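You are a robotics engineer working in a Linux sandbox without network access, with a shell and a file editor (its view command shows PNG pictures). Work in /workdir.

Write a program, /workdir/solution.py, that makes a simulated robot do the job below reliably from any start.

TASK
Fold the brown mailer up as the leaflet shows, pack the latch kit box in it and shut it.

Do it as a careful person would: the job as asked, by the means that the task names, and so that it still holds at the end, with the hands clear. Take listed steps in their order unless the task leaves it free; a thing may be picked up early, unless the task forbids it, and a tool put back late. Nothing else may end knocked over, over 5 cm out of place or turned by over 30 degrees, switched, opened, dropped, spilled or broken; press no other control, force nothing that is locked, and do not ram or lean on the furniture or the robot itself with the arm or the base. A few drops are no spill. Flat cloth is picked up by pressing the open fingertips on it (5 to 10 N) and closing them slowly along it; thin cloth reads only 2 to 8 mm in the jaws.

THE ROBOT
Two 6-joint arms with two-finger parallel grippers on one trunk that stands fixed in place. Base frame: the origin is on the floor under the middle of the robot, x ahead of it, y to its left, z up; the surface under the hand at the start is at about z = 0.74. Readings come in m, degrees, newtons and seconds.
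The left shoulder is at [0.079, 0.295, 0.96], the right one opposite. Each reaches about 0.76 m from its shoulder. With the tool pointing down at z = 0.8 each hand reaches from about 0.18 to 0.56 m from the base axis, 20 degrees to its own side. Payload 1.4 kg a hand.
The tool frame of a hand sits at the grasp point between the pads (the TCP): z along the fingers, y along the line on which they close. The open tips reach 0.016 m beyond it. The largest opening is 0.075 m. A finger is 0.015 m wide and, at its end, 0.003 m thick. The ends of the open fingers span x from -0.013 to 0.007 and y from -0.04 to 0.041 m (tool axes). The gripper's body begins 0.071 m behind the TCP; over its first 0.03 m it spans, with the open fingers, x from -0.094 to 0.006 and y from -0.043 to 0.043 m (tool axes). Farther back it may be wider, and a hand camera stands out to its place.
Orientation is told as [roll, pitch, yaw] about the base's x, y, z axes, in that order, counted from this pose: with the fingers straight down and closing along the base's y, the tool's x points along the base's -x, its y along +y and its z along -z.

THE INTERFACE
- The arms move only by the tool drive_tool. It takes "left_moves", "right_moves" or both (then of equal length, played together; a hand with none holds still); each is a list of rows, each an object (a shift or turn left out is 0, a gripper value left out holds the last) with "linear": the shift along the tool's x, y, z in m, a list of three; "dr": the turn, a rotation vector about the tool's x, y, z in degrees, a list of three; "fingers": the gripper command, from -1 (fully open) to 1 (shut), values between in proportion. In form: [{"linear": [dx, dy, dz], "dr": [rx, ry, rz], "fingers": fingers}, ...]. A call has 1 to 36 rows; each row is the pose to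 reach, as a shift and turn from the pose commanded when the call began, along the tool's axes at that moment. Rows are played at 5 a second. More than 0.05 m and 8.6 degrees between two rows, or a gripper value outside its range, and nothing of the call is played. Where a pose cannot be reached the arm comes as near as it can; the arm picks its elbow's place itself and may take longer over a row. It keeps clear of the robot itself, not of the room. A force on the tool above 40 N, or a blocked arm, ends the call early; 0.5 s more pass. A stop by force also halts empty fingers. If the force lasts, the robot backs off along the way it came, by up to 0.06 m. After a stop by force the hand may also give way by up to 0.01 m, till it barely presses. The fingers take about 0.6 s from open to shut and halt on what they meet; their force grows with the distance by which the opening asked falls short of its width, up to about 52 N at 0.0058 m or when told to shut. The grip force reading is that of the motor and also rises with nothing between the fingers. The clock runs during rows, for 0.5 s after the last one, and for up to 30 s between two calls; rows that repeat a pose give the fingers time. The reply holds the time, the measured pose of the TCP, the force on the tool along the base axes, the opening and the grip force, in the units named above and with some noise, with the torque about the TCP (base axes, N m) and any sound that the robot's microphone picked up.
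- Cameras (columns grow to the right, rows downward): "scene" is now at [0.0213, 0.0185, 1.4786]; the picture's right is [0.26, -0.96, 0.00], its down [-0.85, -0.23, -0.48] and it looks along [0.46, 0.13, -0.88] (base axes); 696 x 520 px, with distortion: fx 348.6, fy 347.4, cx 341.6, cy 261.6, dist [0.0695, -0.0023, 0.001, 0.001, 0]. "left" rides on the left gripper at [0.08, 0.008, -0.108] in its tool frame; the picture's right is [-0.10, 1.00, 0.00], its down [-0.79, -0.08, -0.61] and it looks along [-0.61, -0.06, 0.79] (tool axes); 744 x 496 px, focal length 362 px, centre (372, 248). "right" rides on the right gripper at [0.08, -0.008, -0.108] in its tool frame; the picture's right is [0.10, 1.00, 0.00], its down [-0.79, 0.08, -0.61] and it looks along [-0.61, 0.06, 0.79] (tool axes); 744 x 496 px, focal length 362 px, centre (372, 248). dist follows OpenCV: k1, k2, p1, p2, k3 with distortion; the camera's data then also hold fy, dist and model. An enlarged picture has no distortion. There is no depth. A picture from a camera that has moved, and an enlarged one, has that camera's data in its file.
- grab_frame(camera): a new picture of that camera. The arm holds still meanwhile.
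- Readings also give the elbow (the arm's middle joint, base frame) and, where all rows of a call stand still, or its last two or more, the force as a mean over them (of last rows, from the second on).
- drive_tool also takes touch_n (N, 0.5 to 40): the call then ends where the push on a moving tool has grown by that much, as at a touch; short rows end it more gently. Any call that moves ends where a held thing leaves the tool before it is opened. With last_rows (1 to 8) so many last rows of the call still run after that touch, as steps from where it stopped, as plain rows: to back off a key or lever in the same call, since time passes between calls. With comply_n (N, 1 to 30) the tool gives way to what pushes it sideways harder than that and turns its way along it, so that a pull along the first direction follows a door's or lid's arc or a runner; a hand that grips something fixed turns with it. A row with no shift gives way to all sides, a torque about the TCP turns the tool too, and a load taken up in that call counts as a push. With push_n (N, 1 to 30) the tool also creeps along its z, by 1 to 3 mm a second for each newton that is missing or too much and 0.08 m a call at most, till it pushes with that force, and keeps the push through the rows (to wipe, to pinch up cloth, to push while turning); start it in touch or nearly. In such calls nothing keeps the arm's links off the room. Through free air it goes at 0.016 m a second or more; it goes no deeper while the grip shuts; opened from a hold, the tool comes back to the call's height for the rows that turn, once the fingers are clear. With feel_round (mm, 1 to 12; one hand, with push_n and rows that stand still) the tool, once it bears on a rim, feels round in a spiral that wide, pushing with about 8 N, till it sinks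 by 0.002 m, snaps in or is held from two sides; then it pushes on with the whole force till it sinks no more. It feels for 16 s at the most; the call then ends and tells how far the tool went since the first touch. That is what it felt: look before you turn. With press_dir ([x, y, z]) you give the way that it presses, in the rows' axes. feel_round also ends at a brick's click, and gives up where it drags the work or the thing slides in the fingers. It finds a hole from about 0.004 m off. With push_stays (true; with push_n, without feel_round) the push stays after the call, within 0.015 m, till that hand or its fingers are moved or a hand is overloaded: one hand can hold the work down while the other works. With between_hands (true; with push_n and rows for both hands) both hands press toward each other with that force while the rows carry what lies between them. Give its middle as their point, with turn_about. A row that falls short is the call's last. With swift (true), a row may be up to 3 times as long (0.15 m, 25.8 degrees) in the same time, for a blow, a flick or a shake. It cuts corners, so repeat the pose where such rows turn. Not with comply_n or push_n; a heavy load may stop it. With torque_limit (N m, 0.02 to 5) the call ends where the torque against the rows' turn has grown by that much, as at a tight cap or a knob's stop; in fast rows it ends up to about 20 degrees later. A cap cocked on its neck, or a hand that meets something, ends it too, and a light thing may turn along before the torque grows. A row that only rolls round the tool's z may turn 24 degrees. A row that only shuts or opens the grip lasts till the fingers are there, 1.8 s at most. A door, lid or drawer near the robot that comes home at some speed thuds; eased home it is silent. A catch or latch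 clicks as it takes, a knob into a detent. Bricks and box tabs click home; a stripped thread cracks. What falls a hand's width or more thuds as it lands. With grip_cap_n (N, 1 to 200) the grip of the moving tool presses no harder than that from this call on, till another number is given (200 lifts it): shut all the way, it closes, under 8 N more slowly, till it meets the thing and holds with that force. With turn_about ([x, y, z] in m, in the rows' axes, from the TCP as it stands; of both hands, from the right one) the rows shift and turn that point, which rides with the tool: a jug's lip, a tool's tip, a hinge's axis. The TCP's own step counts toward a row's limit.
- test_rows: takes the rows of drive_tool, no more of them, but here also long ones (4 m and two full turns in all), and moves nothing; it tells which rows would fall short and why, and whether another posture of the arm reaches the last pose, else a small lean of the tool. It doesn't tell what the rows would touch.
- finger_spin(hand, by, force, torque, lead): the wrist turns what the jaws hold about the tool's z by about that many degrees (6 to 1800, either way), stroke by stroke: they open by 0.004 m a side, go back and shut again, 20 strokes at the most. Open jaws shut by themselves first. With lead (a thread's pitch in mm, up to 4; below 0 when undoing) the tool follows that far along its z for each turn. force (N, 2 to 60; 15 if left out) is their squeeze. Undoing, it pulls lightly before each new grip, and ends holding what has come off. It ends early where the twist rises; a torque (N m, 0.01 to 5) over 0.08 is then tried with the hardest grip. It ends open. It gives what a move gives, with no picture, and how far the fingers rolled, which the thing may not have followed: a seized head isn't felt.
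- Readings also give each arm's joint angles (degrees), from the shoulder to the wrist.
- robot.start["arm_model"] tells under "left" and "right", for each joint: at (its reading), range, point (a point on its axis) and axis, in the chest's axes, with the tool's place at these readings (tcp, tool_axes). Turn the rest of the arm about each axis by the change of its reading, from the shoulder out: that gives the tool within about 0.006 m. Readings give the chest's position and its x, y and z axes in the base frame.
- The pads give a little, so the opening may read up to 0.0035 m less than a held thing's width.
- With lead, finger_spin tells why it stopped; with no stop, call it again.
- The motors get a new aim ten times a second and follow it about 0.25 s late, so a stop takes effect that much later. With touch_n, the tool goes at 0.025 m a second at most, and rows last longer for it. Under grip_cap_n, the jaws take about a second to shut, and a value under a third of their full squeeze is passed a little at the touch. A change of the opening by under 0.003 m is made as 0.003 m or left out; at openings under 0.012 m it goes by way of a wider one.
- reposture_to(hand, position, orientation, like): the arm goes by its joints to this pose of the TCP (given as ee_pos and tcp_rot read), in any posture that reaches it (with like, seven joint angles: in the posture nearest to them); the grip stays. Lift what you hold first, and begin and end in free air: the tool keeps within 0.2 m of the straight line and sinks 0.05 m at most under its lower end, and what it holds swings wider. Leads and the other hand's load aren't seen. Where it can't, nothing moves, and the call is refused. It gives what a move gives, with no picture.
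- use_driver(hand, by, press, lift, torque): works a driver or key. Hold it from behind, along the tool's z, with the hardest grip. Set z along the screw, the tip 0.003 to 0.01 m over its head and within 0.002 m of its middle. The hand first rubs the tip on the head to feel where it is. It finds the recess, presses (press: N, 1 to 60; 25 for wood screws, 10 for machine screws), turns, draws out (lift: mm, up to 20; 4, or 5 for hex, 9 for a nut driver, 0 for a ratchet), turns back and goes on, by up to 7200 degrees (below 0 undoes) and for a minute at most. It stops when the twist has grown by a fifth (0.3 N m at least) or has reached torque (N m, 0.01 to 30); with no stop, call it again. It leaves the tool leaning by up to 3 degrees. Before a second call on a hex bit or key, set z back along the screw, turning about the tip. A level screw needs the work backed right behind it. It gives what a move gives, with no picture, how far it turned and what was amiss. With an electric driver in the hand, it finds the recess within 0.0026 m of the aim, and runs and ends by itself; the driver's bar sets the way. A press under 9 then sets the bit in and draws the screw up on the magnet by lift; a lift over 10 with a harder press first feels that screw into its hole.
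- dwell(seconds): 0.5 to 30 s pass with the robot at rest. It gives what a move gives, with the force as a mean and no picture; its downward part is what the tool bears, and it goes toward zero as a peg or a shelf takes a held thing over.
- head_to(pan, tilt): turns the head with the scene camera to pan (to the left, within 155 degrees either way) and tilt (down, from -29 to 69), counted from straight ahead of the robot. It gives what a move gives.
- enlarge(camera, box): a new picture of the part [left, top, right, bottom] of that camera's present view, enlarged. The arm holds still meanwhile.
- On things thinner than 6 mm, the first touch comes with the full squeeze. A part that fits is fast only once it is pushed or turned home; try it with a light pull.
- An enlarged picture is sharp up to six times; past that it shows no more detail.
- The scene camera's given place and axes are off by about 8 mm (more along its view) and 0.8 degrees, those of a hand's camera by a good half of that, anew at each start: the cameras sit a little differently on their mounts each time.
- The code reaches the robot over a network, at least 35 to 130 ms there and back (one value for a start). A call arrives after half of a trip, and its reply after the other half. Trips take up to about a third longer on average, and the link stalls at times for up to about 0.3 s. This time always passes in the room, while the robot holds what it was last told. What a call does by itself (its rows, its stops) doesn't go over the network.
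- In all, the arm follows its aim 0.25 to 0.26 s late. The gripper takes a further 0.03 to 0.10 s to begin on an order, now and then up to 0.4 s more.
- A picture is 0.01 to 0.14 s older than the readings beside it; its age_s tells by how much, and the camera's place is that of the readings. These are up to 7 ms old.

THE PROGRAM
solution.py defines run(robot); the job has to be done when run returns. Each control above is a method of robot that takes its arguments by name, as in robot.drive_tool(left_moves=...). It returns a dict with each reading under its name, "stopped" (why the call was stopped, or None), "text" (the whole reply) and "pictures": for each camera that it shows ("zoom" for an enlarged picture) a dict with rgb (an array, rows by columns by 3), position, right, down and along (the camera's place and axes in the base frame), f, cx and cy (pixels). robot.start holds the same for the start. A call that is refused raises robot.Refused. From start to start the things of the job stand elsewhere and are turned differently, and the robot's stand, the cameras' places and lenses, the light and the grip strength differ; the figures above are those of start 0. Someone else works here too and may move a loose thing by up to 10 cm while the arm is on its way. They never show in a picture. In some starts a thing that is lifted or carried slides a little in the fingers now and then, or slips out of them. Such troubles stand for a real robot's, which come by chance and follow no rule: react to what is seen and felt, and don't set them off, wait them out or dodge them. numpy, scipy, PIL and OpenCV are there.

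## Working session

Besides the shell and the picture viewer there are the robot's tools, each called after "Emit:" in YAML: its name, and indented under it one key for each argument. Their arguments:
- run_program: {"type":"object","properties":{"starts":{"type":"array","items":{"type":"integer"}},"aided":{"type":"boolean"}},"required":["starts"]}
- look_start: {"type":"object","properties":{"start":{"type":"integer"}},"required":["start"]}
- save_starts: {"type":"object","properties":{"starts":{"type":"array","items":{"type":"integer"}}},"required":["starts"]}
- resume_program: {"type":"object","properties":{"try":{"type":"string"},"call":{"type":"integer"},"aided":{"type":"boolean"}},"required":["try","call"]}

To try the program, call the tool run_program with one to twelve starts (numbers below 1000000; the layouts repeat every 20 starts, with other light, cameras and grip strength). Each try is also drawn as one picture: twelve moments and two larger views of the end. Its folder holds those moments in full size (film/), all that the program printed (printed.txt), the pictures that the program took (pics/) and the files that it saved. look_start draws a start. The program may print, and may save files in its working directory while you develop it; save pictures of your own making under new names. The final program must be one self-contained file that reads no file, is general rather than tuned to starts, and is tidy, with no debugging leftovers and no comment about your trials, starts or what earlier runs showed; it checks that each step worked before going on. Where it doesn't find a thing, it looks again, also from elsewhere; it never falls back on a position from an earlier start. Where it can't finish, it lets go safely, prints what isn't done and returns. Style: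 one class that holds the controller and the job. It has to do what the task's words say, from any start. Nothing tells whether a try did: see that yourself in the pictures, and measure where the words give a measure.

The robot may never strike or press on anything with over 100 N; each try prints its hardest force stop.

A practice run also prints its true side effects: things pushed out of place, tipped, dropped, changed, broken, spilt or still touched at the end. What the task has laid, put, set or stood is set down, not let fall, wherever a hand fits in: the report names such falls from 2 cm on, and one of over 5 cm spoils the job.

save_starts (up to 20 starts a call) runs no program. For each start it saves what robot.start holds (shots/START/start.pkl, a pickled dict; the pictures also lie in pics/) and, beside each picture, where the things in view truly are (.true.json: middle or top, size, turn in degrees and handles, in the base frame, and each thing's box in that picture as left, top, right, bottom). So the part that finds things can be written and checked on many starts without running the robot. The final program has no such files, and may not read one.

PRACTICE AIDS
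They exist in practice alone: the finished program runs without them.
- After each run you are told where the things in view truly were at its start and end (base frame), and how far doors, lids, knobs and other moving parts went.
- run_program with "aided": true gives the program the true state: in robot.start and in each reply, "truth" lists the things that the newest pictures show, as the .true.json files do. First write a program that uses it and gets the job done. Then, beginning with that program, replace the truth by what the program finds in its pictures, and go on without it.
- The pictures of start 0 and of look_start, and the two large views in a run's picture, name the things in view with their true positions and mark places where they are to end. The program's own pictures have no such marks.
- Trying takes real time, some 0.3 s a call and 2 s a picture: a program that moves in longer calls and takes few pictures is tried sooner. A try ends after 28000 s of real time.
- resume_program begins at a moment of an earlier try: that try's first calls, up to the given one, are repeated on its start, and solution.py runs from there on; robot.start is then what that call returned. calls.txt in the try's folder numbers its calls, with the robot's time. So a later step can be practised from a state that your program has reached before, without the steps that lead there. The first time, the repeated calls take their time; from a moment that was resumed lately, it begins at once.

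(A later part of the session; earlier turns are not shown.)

```bash
cd /workdir; ls; wc -l src/*.py exp/*.py
```

```text
exp
geo.py
mk.sh
o.py
o2.py
old
ov.py
pics
runs
shots
show.py
solution.py
src
start0
tl.py
v
  384 src/00_base.py
   27 src/05_kit.py
  218 src/20_control.py
   57 src/30_prepare.py
  223 src/40_fold.py
   77 src/90_dev.py
    7 exp/cal.py
   15 exp/d1.py
   17 exp/d2.py
    7 exp/e1.py
   19 exp/e2.py
   16 exp/e3.py
   14 exp/k1.py
   35 exp/k2.py
   12 exp/p1.py
   19 exp/p2.py
   12 exp/prep.py
    4 exp/r1.py
   13 exp/r2.py
   21 exp/s1.py
   17 exp/s2.py
   14 exp/s3.py
   29 exp/s4.py
   22 exp/s5.py
   25 exp/s6.py
   15 exp/s7.py
   21 exp/t1.py
 1340 total
```

```bash
cd /workdir; cat src/00_base.py
```

```text
"""Fold a roll-end mailer, pack the latch kit box in it and shut it.

Lengths in the mailer's frame are in mm: u runs to the right along the hinge of the lid, v from
the front wall to the back wall, w up from the table. The base frame is in metres. A hand's pose
is that of the point between its fingertips.
"""
from types import SimpleNamespace

import cv2
import numpy as np
from scipy.optimize import least_squares
from scipy.spatial.transform import Rotation

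HANDS = ("left", "right")
SIDE = {"left": -1, "right": 1}
TABLE = 0.74
CARD = 2.8
KIT = (104.0, 50.0, 28.0)
ROW_TIME = 0.2

# The arm: its six joints among the seven readings, the fingertips in the tool frame, and how far
# friction keeps each joint behind its command.
JOINTS = [0, 1, 3, 4, 5, 6]
TOOL_DOWN = np.diag([-1.0, 1.0, -1.0])
TIP = np.array([0.007, 0.0, 0.014])
LAG = np.radians([0.25, 0.75, 0.65, 0.5, 0.45, 0.4])
STIFFNESS = np.array([80.0, 80.0, 80.0, 10.0, 10.0, 10.0])
# What lies between the motors and the links: give under weight (rad per N m) and play (rad).
GIVE = np.array([0.0, 0.76, 0.47, 5.3, 5.8, 0.0]) * 1e-3
PLAY_BY_MOTION = np.array([3.3, 1.1, 0.5, 0.5, 1.15, 1.1]) * 1e-3
PLAY_BY_WEIGHT = np.array([0.0, 0.0, 0.0, 2.0, 2.0, 0.0]) * 1e-3
# An arm's own errors, as mean and spread: six joint zeros, the shift and the tilt of its foot,
# the fingers' place across the tool, and the turn of the hand camera.
ERROR_MEAN = np.array([0, 5, 2.5, 0, 0, 0, 0, 0, -0.7, 0, 0, -1.1, 0, 0, 0]) * 1e-3
ERROR_SPREAD = np.array([20, 6, 7, 25, 25, 40, 15, 15, 1.5, 3, 20, 0.8, 6, 6, 6]) * 1e-3

# The right half of the flat blank's outline.
HALF_BLANK = np.array([
    (0, -110.5), (5.5, -112.2), (9.5, -116.3), (11, -121.8), (90, -121.8), (90, -120.3),
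    (119, -118.3), (144, -104.5), (144, -66), (140, -62), (156.3, -60.6), (156.3, -56.5),
    (223.5, -53.5), (223.5, 53.5), (156.3, 56.5), (156.3, 60.6), (140, 62), (144, 66),
    (144, 104.5), (119, 118.3), (90, 120.3), (82, 124), (91, 125.5), (100, 131), (109, 139),
    (118, 149), (127, 160), (135.5, 173), (135.5, 212), (82.2, 230.5), (82.2, 236.5),
    (77.3, 236.5), (77.3, 270), (75.5, 279), (70.5, 286.7), (63, 291.7), (54, 293.5), (0, 293.5)])
BLANK = np.vstack([HALF_BLANK, (HALF_BLANK * [-1, 1])[-2:0:-1]])
SLOTS = [np.array([(84.3, 18.6), (84.3, 43.2), (88.7, 43.2), (88.7, 18.6)])[::a * b] * [a, b]
         for a in (1, -1) for b in (1, -1)]

# The panels of the right half: the panel each hangs on, and its crease's place and direction.
HINGES = {
    "front": (None, (0, -59), (-1, 0)), "back": (None, (0, 59), (1, 0)),
    "lid": ("back", (0, 121.9), (1, 0)), "tuck": ("lid", (0, 236.5), (1, 0)),
    "front_ear": ("front", (90, 0), (0, -1)), "back_ear": ("back", (90, 0), (0, -1)),
    "outer": (None, (93.2, 0), (0, -1)), "top": ("outer", (156.3, 0), (0, -1)),
    "inner": ("top", (163.1, 0), (0, -1)), "wing": ("lid", (82.2, 0), (0, -1))}


class Unfinished(Exception):
    """A step of the job could not be done."""


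def unit(v):
    v = np.asarray(v, float)
    return v / np.linalg.norm(v)


def cross(a, b):
    return np.stack([a[..., 1] * b[..., 2] - a[..., 2] * b[..., 1],
                     a[..., 2] * b[..., 0] - a[..., 0] * b[..., 2],
                     a[..., 0] * b[..., 1] - a[..., 1] * b[..., 0]], -1)


def turn(vector):
    return cv2.Rodrigues(np.asarray(vector, float))[0]


def turn_vector(rotation):
    return Rotation.from_matrix(rotation).as_rotvec()


def read_pose(reply, hand):
    rotation = Rotation.from_euler("xyz", reply[hand + "_tcp_rot"], degrees=True).as_matrix()
    return np.array(reply[hand + "_ee_pos"]), rotation @ TOOL_DOWN


def read_arm(start, hand):
    model, chest = start["arm_model"][hand], np.array(start["chest position"])
    axes = np.array(model["axis"])[JOINTS]
    at = np.radians(model["at"])[JOINTS]
    return SimpleNamespace(
        at=at, limits=np.radians(model["range"])[JOINTS],
        points=np.array(model["point"])[JOINTS] + chest,
        axes=axes / np.linalg.norm(axes, axis=1)[:, None], tcp=np.array(model["tcp"]) + chest,
        tool=Rotation.from_matrix(np.array(model["tool_axes"]).T).as_matrix(),
        error=ERROR_MEAN.copy(), aim=at.copy(), way=np.zeros(6), trim=np.zeros(6),
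        command=read_pose(start, hand), opening=0.075, force=np.zeros(6))


def chain(arm, q):
    """The TCP, the tool's axes, and each joint's point and axis, as the motors read them."""
    rotation, shift = np.eye(3), np.zeros(3)
    points, axes = np.empty((6, 3)), np.empty((6, 3))
    for i in range(6):
        points[i], axes[i] = rotation @ arm.points[i] + shift, rotation @ arm.axes[i]
        rotation = rotation @ turn(arm.axes[i] * (q[i] - arm.at[i]))
        shift = points[i] - rotation @ arm.points[i]
    return rotation @ arm.tcp + shift, rotation @ arm.tool, points, axes


def error_terms(arm, q, way):
    """The fingertips' pose as read, its Jacobian, and its error: a known part, and one column
    for each of the arm's own errors."""
    tcp, tool, points, axes = chain(arm, q)
    tip = tcp + tool @ TIP
    jacobian = np.vstack([cross(axes, tip - points).T, axes.T])
    masses = np.array([0.0, 1.47, 0.98, 0.47, 0.4, 0.7])[:, None]
    centres = np.array([points[0], (points[1] + points[2]) / 2, (points[2] + points[3]) / 2,
                        (points[3] + points[5]) / 2, points[5], tcp + tool @ [-0.04, 0, -0.09]])
    levers = (np.cumsum((masses * centres)[::-1], 0)[::-1]
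              - np.cumsum(masses[::-1], 0)[::-1] * points)
    weight = 9.81 * (axes[:, 1] * levers[:, 0] - axes[:, 0] * levers[:, 1])
    known = jacobian @ (GIVE * weight + PLAY_BY_WEIGHT * np.tanh(weight / 0.1)
                        - PLAY_BY_MOTION * way)
    known[:3] += (0.0004 * tool[:, 2] - 0.0011 * np.array([axes[1, 1], -axes[1, 0], 0.0])
                  - 0.002 * (points[3] - points[1]))
    columns = np.zeros((6, 12))
    columns[:, :6] = jacobian
    columns[:3, 6:9] = np.eye(3)
    columns[:3, 9:11] = cross(np.eye(3)[:2], tip - points[0]).T
    columns[3:5, 9:11] = np.eye(2)
    columns[:3, 11] = tool[:, 0]
    return tip, tool, jacobian, known, columns


def true_pose(arm, q, way):
    tip, tool, jacobian, known, columns = error_terms(arm, q, way)
    error = known + columns @ arm.error[:12]
    return tip + error[:3], turn(error[3:]) @ tool, jacobian


def solve_joints(arm, tip, tool, q, way=0.0, as_read=False):
    """Joint readings near q for a pose, and by how much (m) they miss it. The tool's turn
    yields before its place."""
    q = q.copy()
    scale = np.array([1, 1, 1, 0.05, 0.05, 0.05])
    for _ in range(40):
        if as_read:
            at, axes, points, joint_axes = chain(arm, q)
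            jacobian = np.vstack([cross(joint_axes, at - points).T, joint_axes.T])
        else:
            at, axes, jacobian = true_pose(arm, q, way)
        miss = np.r_[tip - at, turn_vector(tool @ axes.T)] * scale
        jacobian = jacobian * scale[:, None]
        pull = jacobian.T @ miss
        margin = 0.0 if as_read else 0.03
        low, high = arm.limits[:, 0] + margin, arm.limits[:, 1] - margin
        jacobian[:, ((q <= low) & (pull < 0)) | ((q >= high) & (pull > 0))] = 0
        step = np.linalg.solve(jacobian.T @ jacobian + 1e-6 * np.eye(6), jacobian.T @ miss)
        largest = np.abs(step).max()
        q = np.clip(q + step * min(1.0, 0.4 / max(largest, 1e-9)), low, high)
        if largest < 2e-4:
            break
    return q, float(np.linalg.norm(miss))


def goal(place, axes, opening=0.0, force=(0, 0, 0), torque=(0, 0, 0)):
    """Where a hand is to be, how far open (mm), and how it is to push (N) and twist (N m) there."""
    return np.array(place, float), axes, opening, np.array([*force, *torque], float)


def tool_axes(along, camera):
    """The tool frame with its fingers pointing `along` and its camera on the side `camera`."""
    z = unit(along)
    x = unit(camera - (camera @ z) * z)
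    return np.column_stack([x, cross(z, x), z])


def leaning(toward, tilt, camera):
    """The tool frame whose fingers lean by `tilt` toward one bearing, with the camera at another
    (degrees from the u axis)."""
    toward, tilt, camera = np.radians([toward, tilt, camera])
    return (turn(tilt * np.array([np.sin(toward), -np.cos(toward), 0]))
            @ tool_axes([0, 0, -1], np.array([np.cos(camera), np.sin(camera), 0])))


def pad(place, axes, opening, force=(0, 0, 0), facing=1):
    """The goal that puts the tip of one pad at `place`: the one facing along the tool's y, or
    (facing -1) against it."""
    return goal(place + facing * axes[:, 1] * opening / 2, axes, opening, force)


def poke(place, normal, axes, force=(0, 0, 0)):
    """The goal in which the shut fingers' end, coming along `normal`, meets a face at `place`."""
    middle = place - normal * (np.abs(normal @ axes) @ [5.5, 3.0, 0.0])
    return goal(middle + axes @ [5.5, 0, -1], axes, 0, force)


def folded(panel, angles):
    """The turn and the shift that take a panel from the flat blank to where it is folded."""
    if panel is None:
        return np.eye(3), np.zeros(3)
    parent, place, direction = HINGES[panel]
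    rotation, shift = folded(parent, angles)
    own = turn(np.radians(angles.get(panel, 0.0)) * np.array([*direction, 0.0]))
    pivot = np.array([*place, CARD / 2])
    return rotation @ own, shift + rotation @ (pivot - own @ pivot)


def on_panel(panel, place, **angles):
    rotation, shift = folded(panel, angles)
    return rotation @ place + shift


def to_base(frame, points):
    """Points of a frame (x, y, yaw) on the table, given in mm, in the base frame."""
    return np.asarray(points, float) @ turn([0, 0, frame[2]]).T / 1000 + [*frame[:2], TABLE]


def to_frame(frame, points):
    return (np.asarray(points, float) - [*frame[:2], TABLE]) @ turn([0, 0, frame[2]]) * 1000


def lifted(outline, w):
    outline = np.asarray(outline, float)
    return np.concatenate([outline, np.full(outline.shape[:-1] + (1,), float(w))], -1)


def moved(picture, correction):
    """The picture with its camera shifted and turned by `correction`."""
    rotation = turn(correction[3:6])
    return {**picture, "position": picture["position"] + correction[:3],
            **{key: rotation @ picture[key] for key in ("right", "down", "along")}}


def project(picture, points):
    offset = points - picture["position"]
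    depth = np.maximum(offset @ picture["along"], 1e-3)
    x, y = offset @ picture["right"] / depth, offset @ picture["down"] / depth
    if "dist" in picture:
        k1, k2, p1, p2, k3 = picture["dist"]
        r = np.minimum(x * x + y * y, 4.0)
        gain = 1 + r * (k1 + r * (k2 + r * k3))
        x, y = (x * gain + 2 * p1 * x * y + p2 * (r + 2 * x * x),
                y * gain + p1 * (r + 2 * y * y) + 2 * p2 * x * y)
    return np.stack([picture["cx"] + picture["f"] * x,
                     picture["cy"] + picture.get("fy", picture["f"]) * y], -1)


def sample(image, pixels):
    pixels = pixels.astype(np.float32)
    return cv2.remap(image, pixels[..., 0], pixels[..., 1], cv2.INTER_LINEAR,
                     borderMode=cv2.BORDER_REPLICATE)


def warmth(rgb):
    """High on brown card, low on the bench and on the robot."""
    smooth = cv2.GaussianBlur(rgb.astype(np.float32), (0, 0), 0.7)
    return smooth[..., 0] - 0.5 * (smooth[..., 1] + smooth[..., 2])


def blank_edges():
    """Points along the blank's plain edges, with their outward normals."""
    points, normals = [], []
    for outline in [BLANK] + SLOTS:
        for a, b in zip(outline, np.roll(outline, -1, 0)):
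            count = int(np.linalg.norm(b - a) / 4)
            for k in range(count if count > 1 else 0):
                u, v = a + (b - a) * (k + 0.5) / count
                at_tab = abs(u) > 222 and 17 < abs(v) < 45
                at_cut = (135 < abs(u) < 150 and 58 < abs(v) < 64
                          or 80 < abs(u) < 100 and 118 < v < 132)
                if not (at_tab or at_cut):
                    points.append((u, v, CARD))
                    normals.append(unit([b[1] - a[1], a[0] - b[0], 0]))
    return np.array(points), np.array(normals)


def match_edges(picture, image, points, normals, reach, hidden=None):
    """Where, within `reach` pixels of each edge point, the image falls off most steeply outward.
    Gives the points that found an edge, with the edge's pixel and normal."""
    at = project(picture, points)
    along = project(picture, points + 0.001 * cross(normals, np.array([0.0, 0, 1]))) - at
    out = along[:, ::-1] * [1, -1] / np.maximum(np.linalg.norm(along, axis=1), 1e-9)[:, None]
    out *= np.sign(np.sum(out * (project(picture, points + 0.001 * normals) - at), 1))[:, None]
    seen = np.all((at > 4) & (at < np.array(image.shape[::-1]) - 5), 1)
    if hidden is not None:
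        seen[seen] = ~hidden[at[seen, 1].astype(int), at[seen, 0].astype(int)]
    index = np.flatnonzero(seen)
    if len(index) < 20:
        return index[:0], at[:0], out[:0]
    at, out = at[index], out[index]
    steps = np.arange(-reach - 3, reach + 3.01, 0.5)
    profile = sample(image, at[:, None] + out[:, None] * steps[:, None])
    fall, steps = profile[:, :-4] - profile[:, 4:], steps[2:-2]
    best = (fall * (1 - 0.4 * (steps / (reach + 3)) ** 2))[:, 1:-1].argmax(1) + 1
    before, peak, after = (fall[np.arange(len(at)), best + k] for k in (-1, 0, 1))
    fine = np.clip(0.5 * (before - after) / np.minimum(before - 2 * peak + after, -1e-6), -1, 1)
    good = peak > max(3.0, 0.3 * np.percentile(peak, 75))
    return index[good], (at + out * (steps[best] + 0.5 * fine)[:, None])[good], out[good]


def fit_blank(picture, frame, spread, reaches, hidden=None):
    """Fit the flat blank's outline to a picture by correcting the camera (6 values) and the
    blank's frame (3 values), each by about its `spread`."""
    image, x, spread = warmth(picture["rgb"]), np.zeros(9), np.array(spread)
    points, normals = blank_edges()
    for reach in reaches:
        now = frame + x[6:]
        index, pixels, out = match_edges(moved(picture, x), image, to_base(now, points),
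                                         normals @ turn([0, 0, now[2]]).T, reach, hidden)
        if len(index) < 50:
            return None

        def misses(y):
            at = project(moved(picture, y * spread), to_base(frame + (y * spread)[6:], points[index]))
            return np.r_[np.sum((at - pixels) * out, 1), 0.5 * y]

        fit = least_squares(misses, x / spread, loss="cauchy", f_scale=max(0.5, reach / 5),
                            x_scale="jac", max_nfev=15)
        x = fit.x * spread
    close = np.abs(fit.fun[:-9]) < 1.2
    slope = fit.jac[:-9, :6] / spread[:6]
    return SimpleNamespace(camera=x[:6], frame=frame + x[6:], share=close.mean(),
                           count=int(close.sum()), information=slope.T @ slope)


def search_blank(picture):
    """The frame of the flat blank anywhere on the table, roughly, and how well it matches."""
    cell, half = 0.005, 64
    x, y = np.meshgrid(np.arange(-0.2, 1.05, cell), np.arange(-0.7, 0.9, cell))
    rgb = cv2.GaussianBlur(picture["rgb"].astype(np.float32), (0, 0), 1.0)
    tint = np.clip((rgb[..., 0] - rgb[..., 2]) / (rgb.sum(2) + 60), -0.05, 0.2)
    plan = sample(tint, project(picture, np.stack([x, y, np.full_like(x, TABLE)], -1)))
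    best = (-1.0, None)
    for yaw in np.radians(np.arange(-180, 180, 4)):
        shape = np.zeros((2 * half + 1, 2 * half + 1), np.uint8)
        corners = to_base((0, 0, yaw), lifted(BLANK, 0))[:, :2] / cell + half
        cv2.fillPoly(shape, [np.round(corners * 16).astype(np.int32)], 1, shift=4)
        ring = cv2.dilate(shape, np.ones((7, 7), np.uint8)) - shape
        rim = shape - cv2.erode(shape, np.ones((7, 7), np.uint8))
        kernel = (0.5 * rim / rim.sum() + 0.5 * shape / shape.sum() - ring / ring.sum())
        score = cv2.matchTemplate(plan, kernel.astype(np.float32), cv2.TM_CCORR)
        row, column = np.unravel_index(score.argmax(), score.shape)
        if score[row, column] > best[0]:
            at = (row + half, column + half)
            best = (float(score[row, column]), np.array([x[at], y[at], yaw]))
    return best[1], best[0]


def gripper_mask(hand):
    """Where a hand's own open gripper may stand in its camera's picture."""
    outline = np.array([(270, 180), (310, 190), (310, 380), (440, 380), (440, 330), (450, 170),
                        (505, 170), (565, 260), (744, 370), (744, 496), (75, 496), (80, 385),
                        (210, 255)])
    if hand == "right":
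        outline = outline * [-1, 1] + [744, 0]
    return cv2.fillPoly(np.zeros((496, 744), np.uint8), [outline.astype(np.int32)], 1) > 0


def find_fingertips(pictures, tool):
    """The middle of the open fingertips, as the first picture's camera is said to see it."""
    left, top, zoom = 200, 150, 4
    grey = np.percentile([p["rgb"][top:top + 120, left:left + 350].mean(2) for p in pictures], 75, 0)
    grey = cv2.resize(grey.astype(np.float32), None, fx=zoom, fy=zoom, interpolation=cv2.INTER_CUBIC)
    picture, rays = pictures[0], []
    for start in (0, 175 * zoom):
        part = grey[:, start:start + 175 * zoom]
        level = (np.percentile(part[-60:], 12) + np.median(part[:100])) / 2
        labels = cv2.connectedComponents((part < level).astype(np.uint8))[1]
        if not labels[-1].any():
            return None
        rows, columns = np.nonzero(labels == np.bincount(labels[-1][labels[-1] > 0]).argmax())
        end = (rows > rows.min() + 3) & (rows <= rows.min() + 8)
        x = left + (start + columns[end].mean() + 0.5) / zoom - 0.5
        y = top + (rows.min() + 0.5) / zoom - 0.5
        rays.append(picture["along"] + (picture["right"] * (x - picture["cx"])
                                        + picture["down"] * (y - picture["cy"])) / picture["f"])
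    span = np.column_stack([-rays[0], rays[1]])
    depths = np.linalg.lstsq(span, 0.078 * tool[:, 1], rcond=None)[0]
    if np.linalg.norm(span @ depths - 0.078 * tool[:, 1]) > 0.002:
        return None
    return picture["position"] + (depths[0] * rays[0] + depths[1] * rays[1]) / 2
```

```bash
cd /workdir; cat src/20_control.py src/30_prepare.py
```

```text
class MailerJob:
    """The controller of the two arms, and the job."""

    def __init__(self, robot):
        self.robot = robot
        self.reply = robot.start
        self.arms = {hand: read_arm(robot.start, hand) for hand in HANDS}
        self.scene = robot.start["pictures"]["scene"]
        self.scene_error = np.zeros(6)
        self.frame = None

    # ---- Moving ----

    def joints(self, hand):
        rough = np.radians(self.reply[hand + "_joint angles"])[JOINTS]
        return solve_joints(self.arms[hand], *read_pose(self.reply, hand), rough, as_read=True)[0]

    def where(self, hand):
        """Where the fingertips are, in the mailer's frame as that hand counts it."""
        arm = self.arms[hand]
        tip = true_pose(arm, self.joints(hand), arm.way)[0]
        return to_frame(self.frame, tip) * [SIDE[hand], 1, 1]

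    def in_base(self, hand, target):
        """A goal in the base frame. For the left hand, goals are mirrored: u runs to the left."""
        place, axes, opening, force = target
        mirror = np.array([SIDE[hand], 1, 1])
        basis = turn([0, 0, self.frame[2]]) * mirror
        return (to_base(self.frame, place * mirror), basis @ axes * [1, SIDE[hand], 1],
                opening / 1000, np.r_[basis @ force[:3], SIDE[hand] * basis @ force[3:]])

    def play(self, plans, **options):
        """Play rows of (joint aims, opening, force). Each joint is led by its lag and by what
        the force bends it. Tells whether all rows were played."""
        count = max(len(plan) for plan in plans.values())
        size = int(np.ceil(count / np.ceil(count / 36)))
        for first in range(0, count, size):
            moves = {}
            for hand, plan in plans.items():
                arm, rows = self.arms[hand], []
                origin, axes = arm.command
                for k in range(first, min(first + size, count)):
                    q, arm.opening, arm.force = plan[min(k, len(plan) - 1)]
                    arm.way = np.clip(arm.way + (q - arm.aim) / 0.002, -1, 1)
                    arm.aim = q
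                    lead = LAG * arm.way + arm.trim
                    if arm.force.any():
                        lead = lead + arm.force @ error_terms(arm, q, 0.0)[2] / STIFFNESS
                    arm.command = chain(arm, q + lead)[:2]
                    rows.append({"linear": (axes.T @ (arm.command[0] - origin)).tolist(),
                                 "dr": np.degrees(turn_vector(axes.T @ arm.command[1])).tolist(),
                                 "fingers": float(np.clip(1 - arm.opening / 0.0375, -1, 1))})
                moves[hand + "_moves"] = rows
            self.reply = self.robot.drive_tool(**moves, **options)
            if self.reply["stopped"] or "out of reach" in self.reply["text"]:
                for hand in HANDS if self.reply["stopped"] else plans:
                    arm = self.arms[hand]
                    arm.aim, arm.command = self.joints(hand), read_pose(self.reply, hand)
                    arm.way, arm.trim, arm.force = np.zeros(6), np.zeros(6), np.zeros(6)
                return False
        return True

    def move(self, speed=80.0, **goals):
        """Move hands in straight lines through goals (place, axes, opening) of the mailer's
        frame, at `speed` mm a second. Two hands reach their goals in step."""
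        options = {key: goals.pop(key) for key in list(goals) if key not in HANDS}
        plans = {hand: [] for hand in goals}
        state = {hand: (*true_pose(self.arms[hand], self.arms[hand].aim, 0.0)[:2],
                        self.arms[hand].opening, self.arms[hand].force) for hand in goals}
        for k in range(max(len(way) for way in goals.values())):
            ends, count = {}, 1
            for hand, way in goals.items():
                ends[hand] = self.in_base(hand, way[min(k, len(way) - 1)])
                gap = np.linalg.norm(ends[hand][0] - state[hand][0]) * 1000
                angle = np.linalg.norm(turn_vector(ends[hand][1] @ state[hand][1].T))
                count = max(count, gap / (speed * ROW_TIME), np.degrees(angle) / 6,
                            abs(ends[hand][2] - state[hand][2]) / 0.02,
                            np.linalg.norm(ends[hand][3] - state[hand][3]) / 2)
            count = int(np.ceil(count - 0.01))
            for hand, plan in plans.items():
                arm, (p0, r0, o0, f0), (p1, r1, o1, f1) = self.arms[hand], state[hand], ends[hand]
                spin = turn_vector(r1 @ r0.T)
                for share in np.arange(1, count + 1) / count:
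                    q, miss = solve_joints(arm, p0 + share * (p1 - p0), turn(share * spin) @ r0,
                                           plan[-1][0] if plan else arm.aim, arm.way * 0)
                    if miss > 0.02:
                        raise Unfinished(f"the {hand} arm does not reach its place")
                    plan.append((q, o0 + share * (o1 - o0), f0 + share * (f1 - f0)))
            state = ends
        return self.play(plans, **options)

    def grip(self, hand, opening, cap=200):
        """Set a hand's jaws (mm), squeezing with `cap` N at most, and tell where they halt."""
        arm = self.arms[hand]
        self.play({hand: [(arm.aim, opening / 1000, arm.force)]}, grip_cap_n=cap)
        return self.reply[hand + "_opening"] * 1000

    def swing(self, **goals):
        """Move arms by their joints to (joint aims, opening in mm)."""
        count = 1
        for hand, (q, _) in goals.items():
            arm = self.arms[hand]
            poses = [chain(arm, arm.aim + (q - arm.aim) * k / 10)[:2] for k in range(11)]
            for (p0, r0), (p1, r1) in zip(poses, poses[1:]):
                count = max(count, 10 * np.linalg.norm(p1 - p0) / 0.036,
                            10 * np.degrees(np.linalg.norm(turn_vector(r1 @ r0.T))) / 6.5)
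        count = int(np.ceil(count))
        return self.play({hand: [(self.arms[hand].aim + (q - self.arms[hand].aim) * k / count,
                                  opening / 1000, np.zeros(6)) for k in range(1, count + 1)]
                          for hand, (q, opening) in goals.items()})

    def reach(self, **goals):
        """Swing hands through free air to one goal each."""
        postures = {}
        for hand, target in goals.items():
            arm = self.arms[hand]
            q, miss = solve_joints(arm, *self.in_base(hand, target)[:2], arm.at)
            if miss > 0.02:
                raise Unfinished(f"the {hand} arm does not reach its place")
            postures[hand] = (q, target[2])
        return self.swing(**postures)

    def park(self, *hands, opening=0.0):
        """Take hands to their own sides, out of the scene camera's view of the work."""
        goals = {}
        for hand in hands:
            arm = self.arms[hand]
            tip = np.array([0.24, -0.44 * SIDE[hand], 0.95])
            goals[hand] = (solve_joints(arm, tip, TOOL_DOWN, arm.at)[0], opening)
        self.swing(**goals)

    # ---- Looking ----

    def look(self, points, margin=12):
        """An enlarged, corrected picture of the scene round some points of the base frame."""
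        pixels = project(moved(self.scene, self.scene_error), points)
        low, high = pixels.min(0) - margin, pixels.max(0) + margin
        size = np.array([4, 3]) * max(29, *((high - low) / [4, 3]))
        size = np.minimum(size, [692, 519])
        corner = np.clip((low + high - size) / 2, 0, [696, 520] - size)
        box = [int(v) for v in (*corner, *(corner + size))]
        picture = self.robot.enlarge(camera="scene", box=box)["pictures"]["zoom"]
        return moved(picture, self.scene_error)

    def find_blank(self):
        """Find the flat blank, and correct the scene camera by its known shape."""
        for pan, tilt in (None, None), (10, 60), (35, 55), (-20, 55):
            if pan is not None:
                self.reply = self.robot.head_to(pan=pan, tilt=tilt)
            self.scene = self.robot.grab_frame(camera="scene")["pictures"]["scene"]
            self.scene_error = np.zeros(6)
            frame, _ = search_blank(self.scene)
            picture = self.look(to_base(frame, lifted(BLANK, 0)))
            fit = fit_blank(picture, frame, [0.008] * 3 + [0.012] * 3 + [0.05, 0.05, 0.2],
                            (24, 16, 8, 4, 3))
            if fit and fit.share > 0.7 and fit.count > 200:
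                self.frame, self.scene_error = fit.frame, fit.camera
                return
        raise Unfinished("the flat mailer was not found")

    def view_postures(self, hand):
        """Varied postures in which a hand's camera sees the blank."""
        arm, postures = self.arms[hand], []
        centre = to_base(self.frame, (25 * SIDE[hand], 35, 0))
        outward = unit((centre - arm.points[0]) * [1, 1, 0])
        for roll, lean, side in ((-75, 20, 0), (-40, 35, -25), (0, 10, 0), (0, 40, 0),
                                 (40, 30, 25), (75, 20, 0), (100, 35, -15)):
            for extra in range(0, 45, 5):
                along = (turn(outward * np.radians(side * SIDE[hand]))
                         @ (outward * np.tan(np.radians(lean + extra)) - [0, 0, 1]))
                tool = tool_axes(along, -outward) @ turn([0, 0, np.radians(roll * SIDE[hand])])
                sight = tool @ unit([-0.38, 0, 0.92])
                tip = centre - 0.31 * sight - tool @ ([0.08, 0, -0.108] - TIP)
                q, miss = solve_joints(arm, tip, tool, arm.at)
                if miss < 0.001 and tip[2] > TABLE + 0.07 and tip[0] > 0.2:
                    postures.append(q)
                    break
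        return postures

    def calibrate(self, hand):
        """Learn an arm's errors from its camera's views of the flat blank."""
        arm, views = self.arms[hand], []
        for q in self.view_postures(hand):
            self.swing(**{hand: (q, 75.0)})
            self.reply = self.robot.dwell(seconds=0.5)
            picture = self.robot.grab_frame(camera=hand)["pictures"][hand]
            fit = fit_blank(picture, self.frame, [0.03] * 3 + [0.1] * 3 + [1e-6] * 3,
                            (40, 30, 20, 12, 6, 3, 3), gripper_mask(hand))
            views.append((picture, fit, self.joints(hand), arm.way.copy()))
        tcp, tool = chain(arm, views[0][2])[:2]
        seen = find_fingertips([view[0] for view in views], tool)
        views = [view for view in views if view[1] and view[1].share > 0.75]
        if seen is None or len(views) < 4:
            return False
        seen, equations = tool.T @ (seen - tcp), []
        for picture, fit, q, way in views:
            tip, tool, _, known, columns = error_terms(arm, q, way)
            lever = tip + tool @ (seen - TIP) - picture["position"]
            found = picture["position"] + fit.camera[:3] + turn(fit.camera[3:]) @ lever
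            carry = np.eye(6)
            carry[:3, 3:] = -cross(np.eye(3), lever)
            doubt = (0.25 * carry @ np.linalg.inv(fit.information) @ carry.T
                     + np.diag([0.0004] * 3 + [0.0015] * 3) ** 2)
            equations.append((np.hstack([columns, np.vstack([np.zeros((3, 3)), tool])]),
                              np.r_[found - tip, fit.camera[3:]] - known, np.linalg.inv(doubt)))
        trust = np.ones(len(equations))
        for _ in range(5):
            normal, right = np.diag(ERROR_SPREAD ** -2.0), ERROR_MEAN / ERROR_SPREAD ** 2
            for share, (a, b, weight) in zip(trust, equations):
                normal, right = normal + share * a.T @ weight @ a, right + share * a.T @ weight @ b
            error = np.linalg.solve(normal, right)
            trust = [1 / (1 + (a @ error - b) @ weight @ (a @ error - b) / 20)
                     for a, b, weight in equations]
        misses = [np.linalg.norm((a @ error - b)[:3]) for a, b, _ in equations]
        self.note("calibration", hand, np.round(np.array(misses) * 1000, 1), np.round(seen * 1000, 1))
        arm.error = error
        return np.median(misses) < 0.002

    # ---- Making room ----

    def find_kit(self):
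        """The kit box's frame, from a wide picture and a close one."""
        area = [(x, y, TABLE) for x in (0.2, 0.75) for y in (-0.5, 0.4)]
        frame = fit_kit(self.look(np.array(area)))
        if frame is not None:
            frame = fit_kit(self.look(kit_corners(frame), 25), frame[:2])
        if frame is not None:
            frame[2] = (frame[2] + 4.1) % np.pi - 4.1
        return frame

    def over_kit(self, frame, height, opening):
        """The right hand's goal above a kit box at `frame`, its jaws across the short side."""
        place = to_frame(self.frame, to_base(frame, (0, 0, height)))
        axes = leaning(0, 0, np.degrees(frame[2] - self.frame[2]))
        return goal(place + axes[:, 0] * 7, axes, opening)

    def clear_kit(self):
        kit, spot = self.find_kit(), np.array([0.55, -0.23, -2.1])
        self.reach(right=self.over_kit(kit, 100, 75))
        self.move(right=[self.over_kit(kit, 8, 75)])
        self.move(right=[self.over_kit(kit, 8, 0)], grip_cap_n=30)
        self.move(right=[self.over_kit(kit, 40, 0), self.over_kit(spot, 40, 0),
                         self.over_kit(spot, 14, 0)])
        self.move(20, right=[self.over_kit(spot, 8, 0)])
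        self.move(right=[self.over_kit(spot, 8, 75), self.over_kit(spot, 100, 75)], grip_cap_n=200)

    def drag(self, target):
        """Slide the flat blank toward a frame under two fingertips, which slip a little."""
        start, self.frame = self.frame, target
        axes = leaning(180, 25, 0)

        def spot(hand, share, w, press=0.0, pull=0.0):
            ends = [to_frame(target, to_base(start + k * (target - start), (135 * SIDE[hand], 20, w)))
                    * [SIDE[hand], 1, 1] for k in (share, share + 0.1)]
            return goal(ends[0], axes, 0, pull * unit(ends[1] - ends[0]) - [0, 0, press])

        self.move(150, **{hand: [spot(hand, 0, 12)] for hand in HANDS})
        self.move(30, **{hand: [spot(hand, 0, 3), spot(hand, 0, 3, 6)] for hand in HANDS})
        self.move(60, **{hand: [spot(hand, k, 3, 6, 2.5) for k in (0.1, 0.4, 0.8, 1.15)]
                         + [spot(hand, 1.15, 3), spot(hand, 1.15, 60)] for hand in HANDS})

    def square_up(self):
        target = np.array([0.36, 0.03, -np.pi / 2])
        self.reach(**{hand: goal((135, 20, 90), leaning(180, 25, 0)) for hand in HANDS})
        for _ in range(6):
            off = self.frame - target
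            self.note("off", off * [1000, 1000, 57.3])
            if abs(off[0]) < 0.006 and abs(off[1]) < 0.015 and abs(off[2]) < 0.045:
                break
            self.drag(target)
            picture = self.look(to_base(target, lifted(BLANK, 0)), 30)
            fit = fit_blank(picture, search_blank(picture)[0], [1e-6] * 6 + [0.05, 0.05, 0.2],
                            (24, 16, 8, 4, 3))
            self.frame = fit.frame
```

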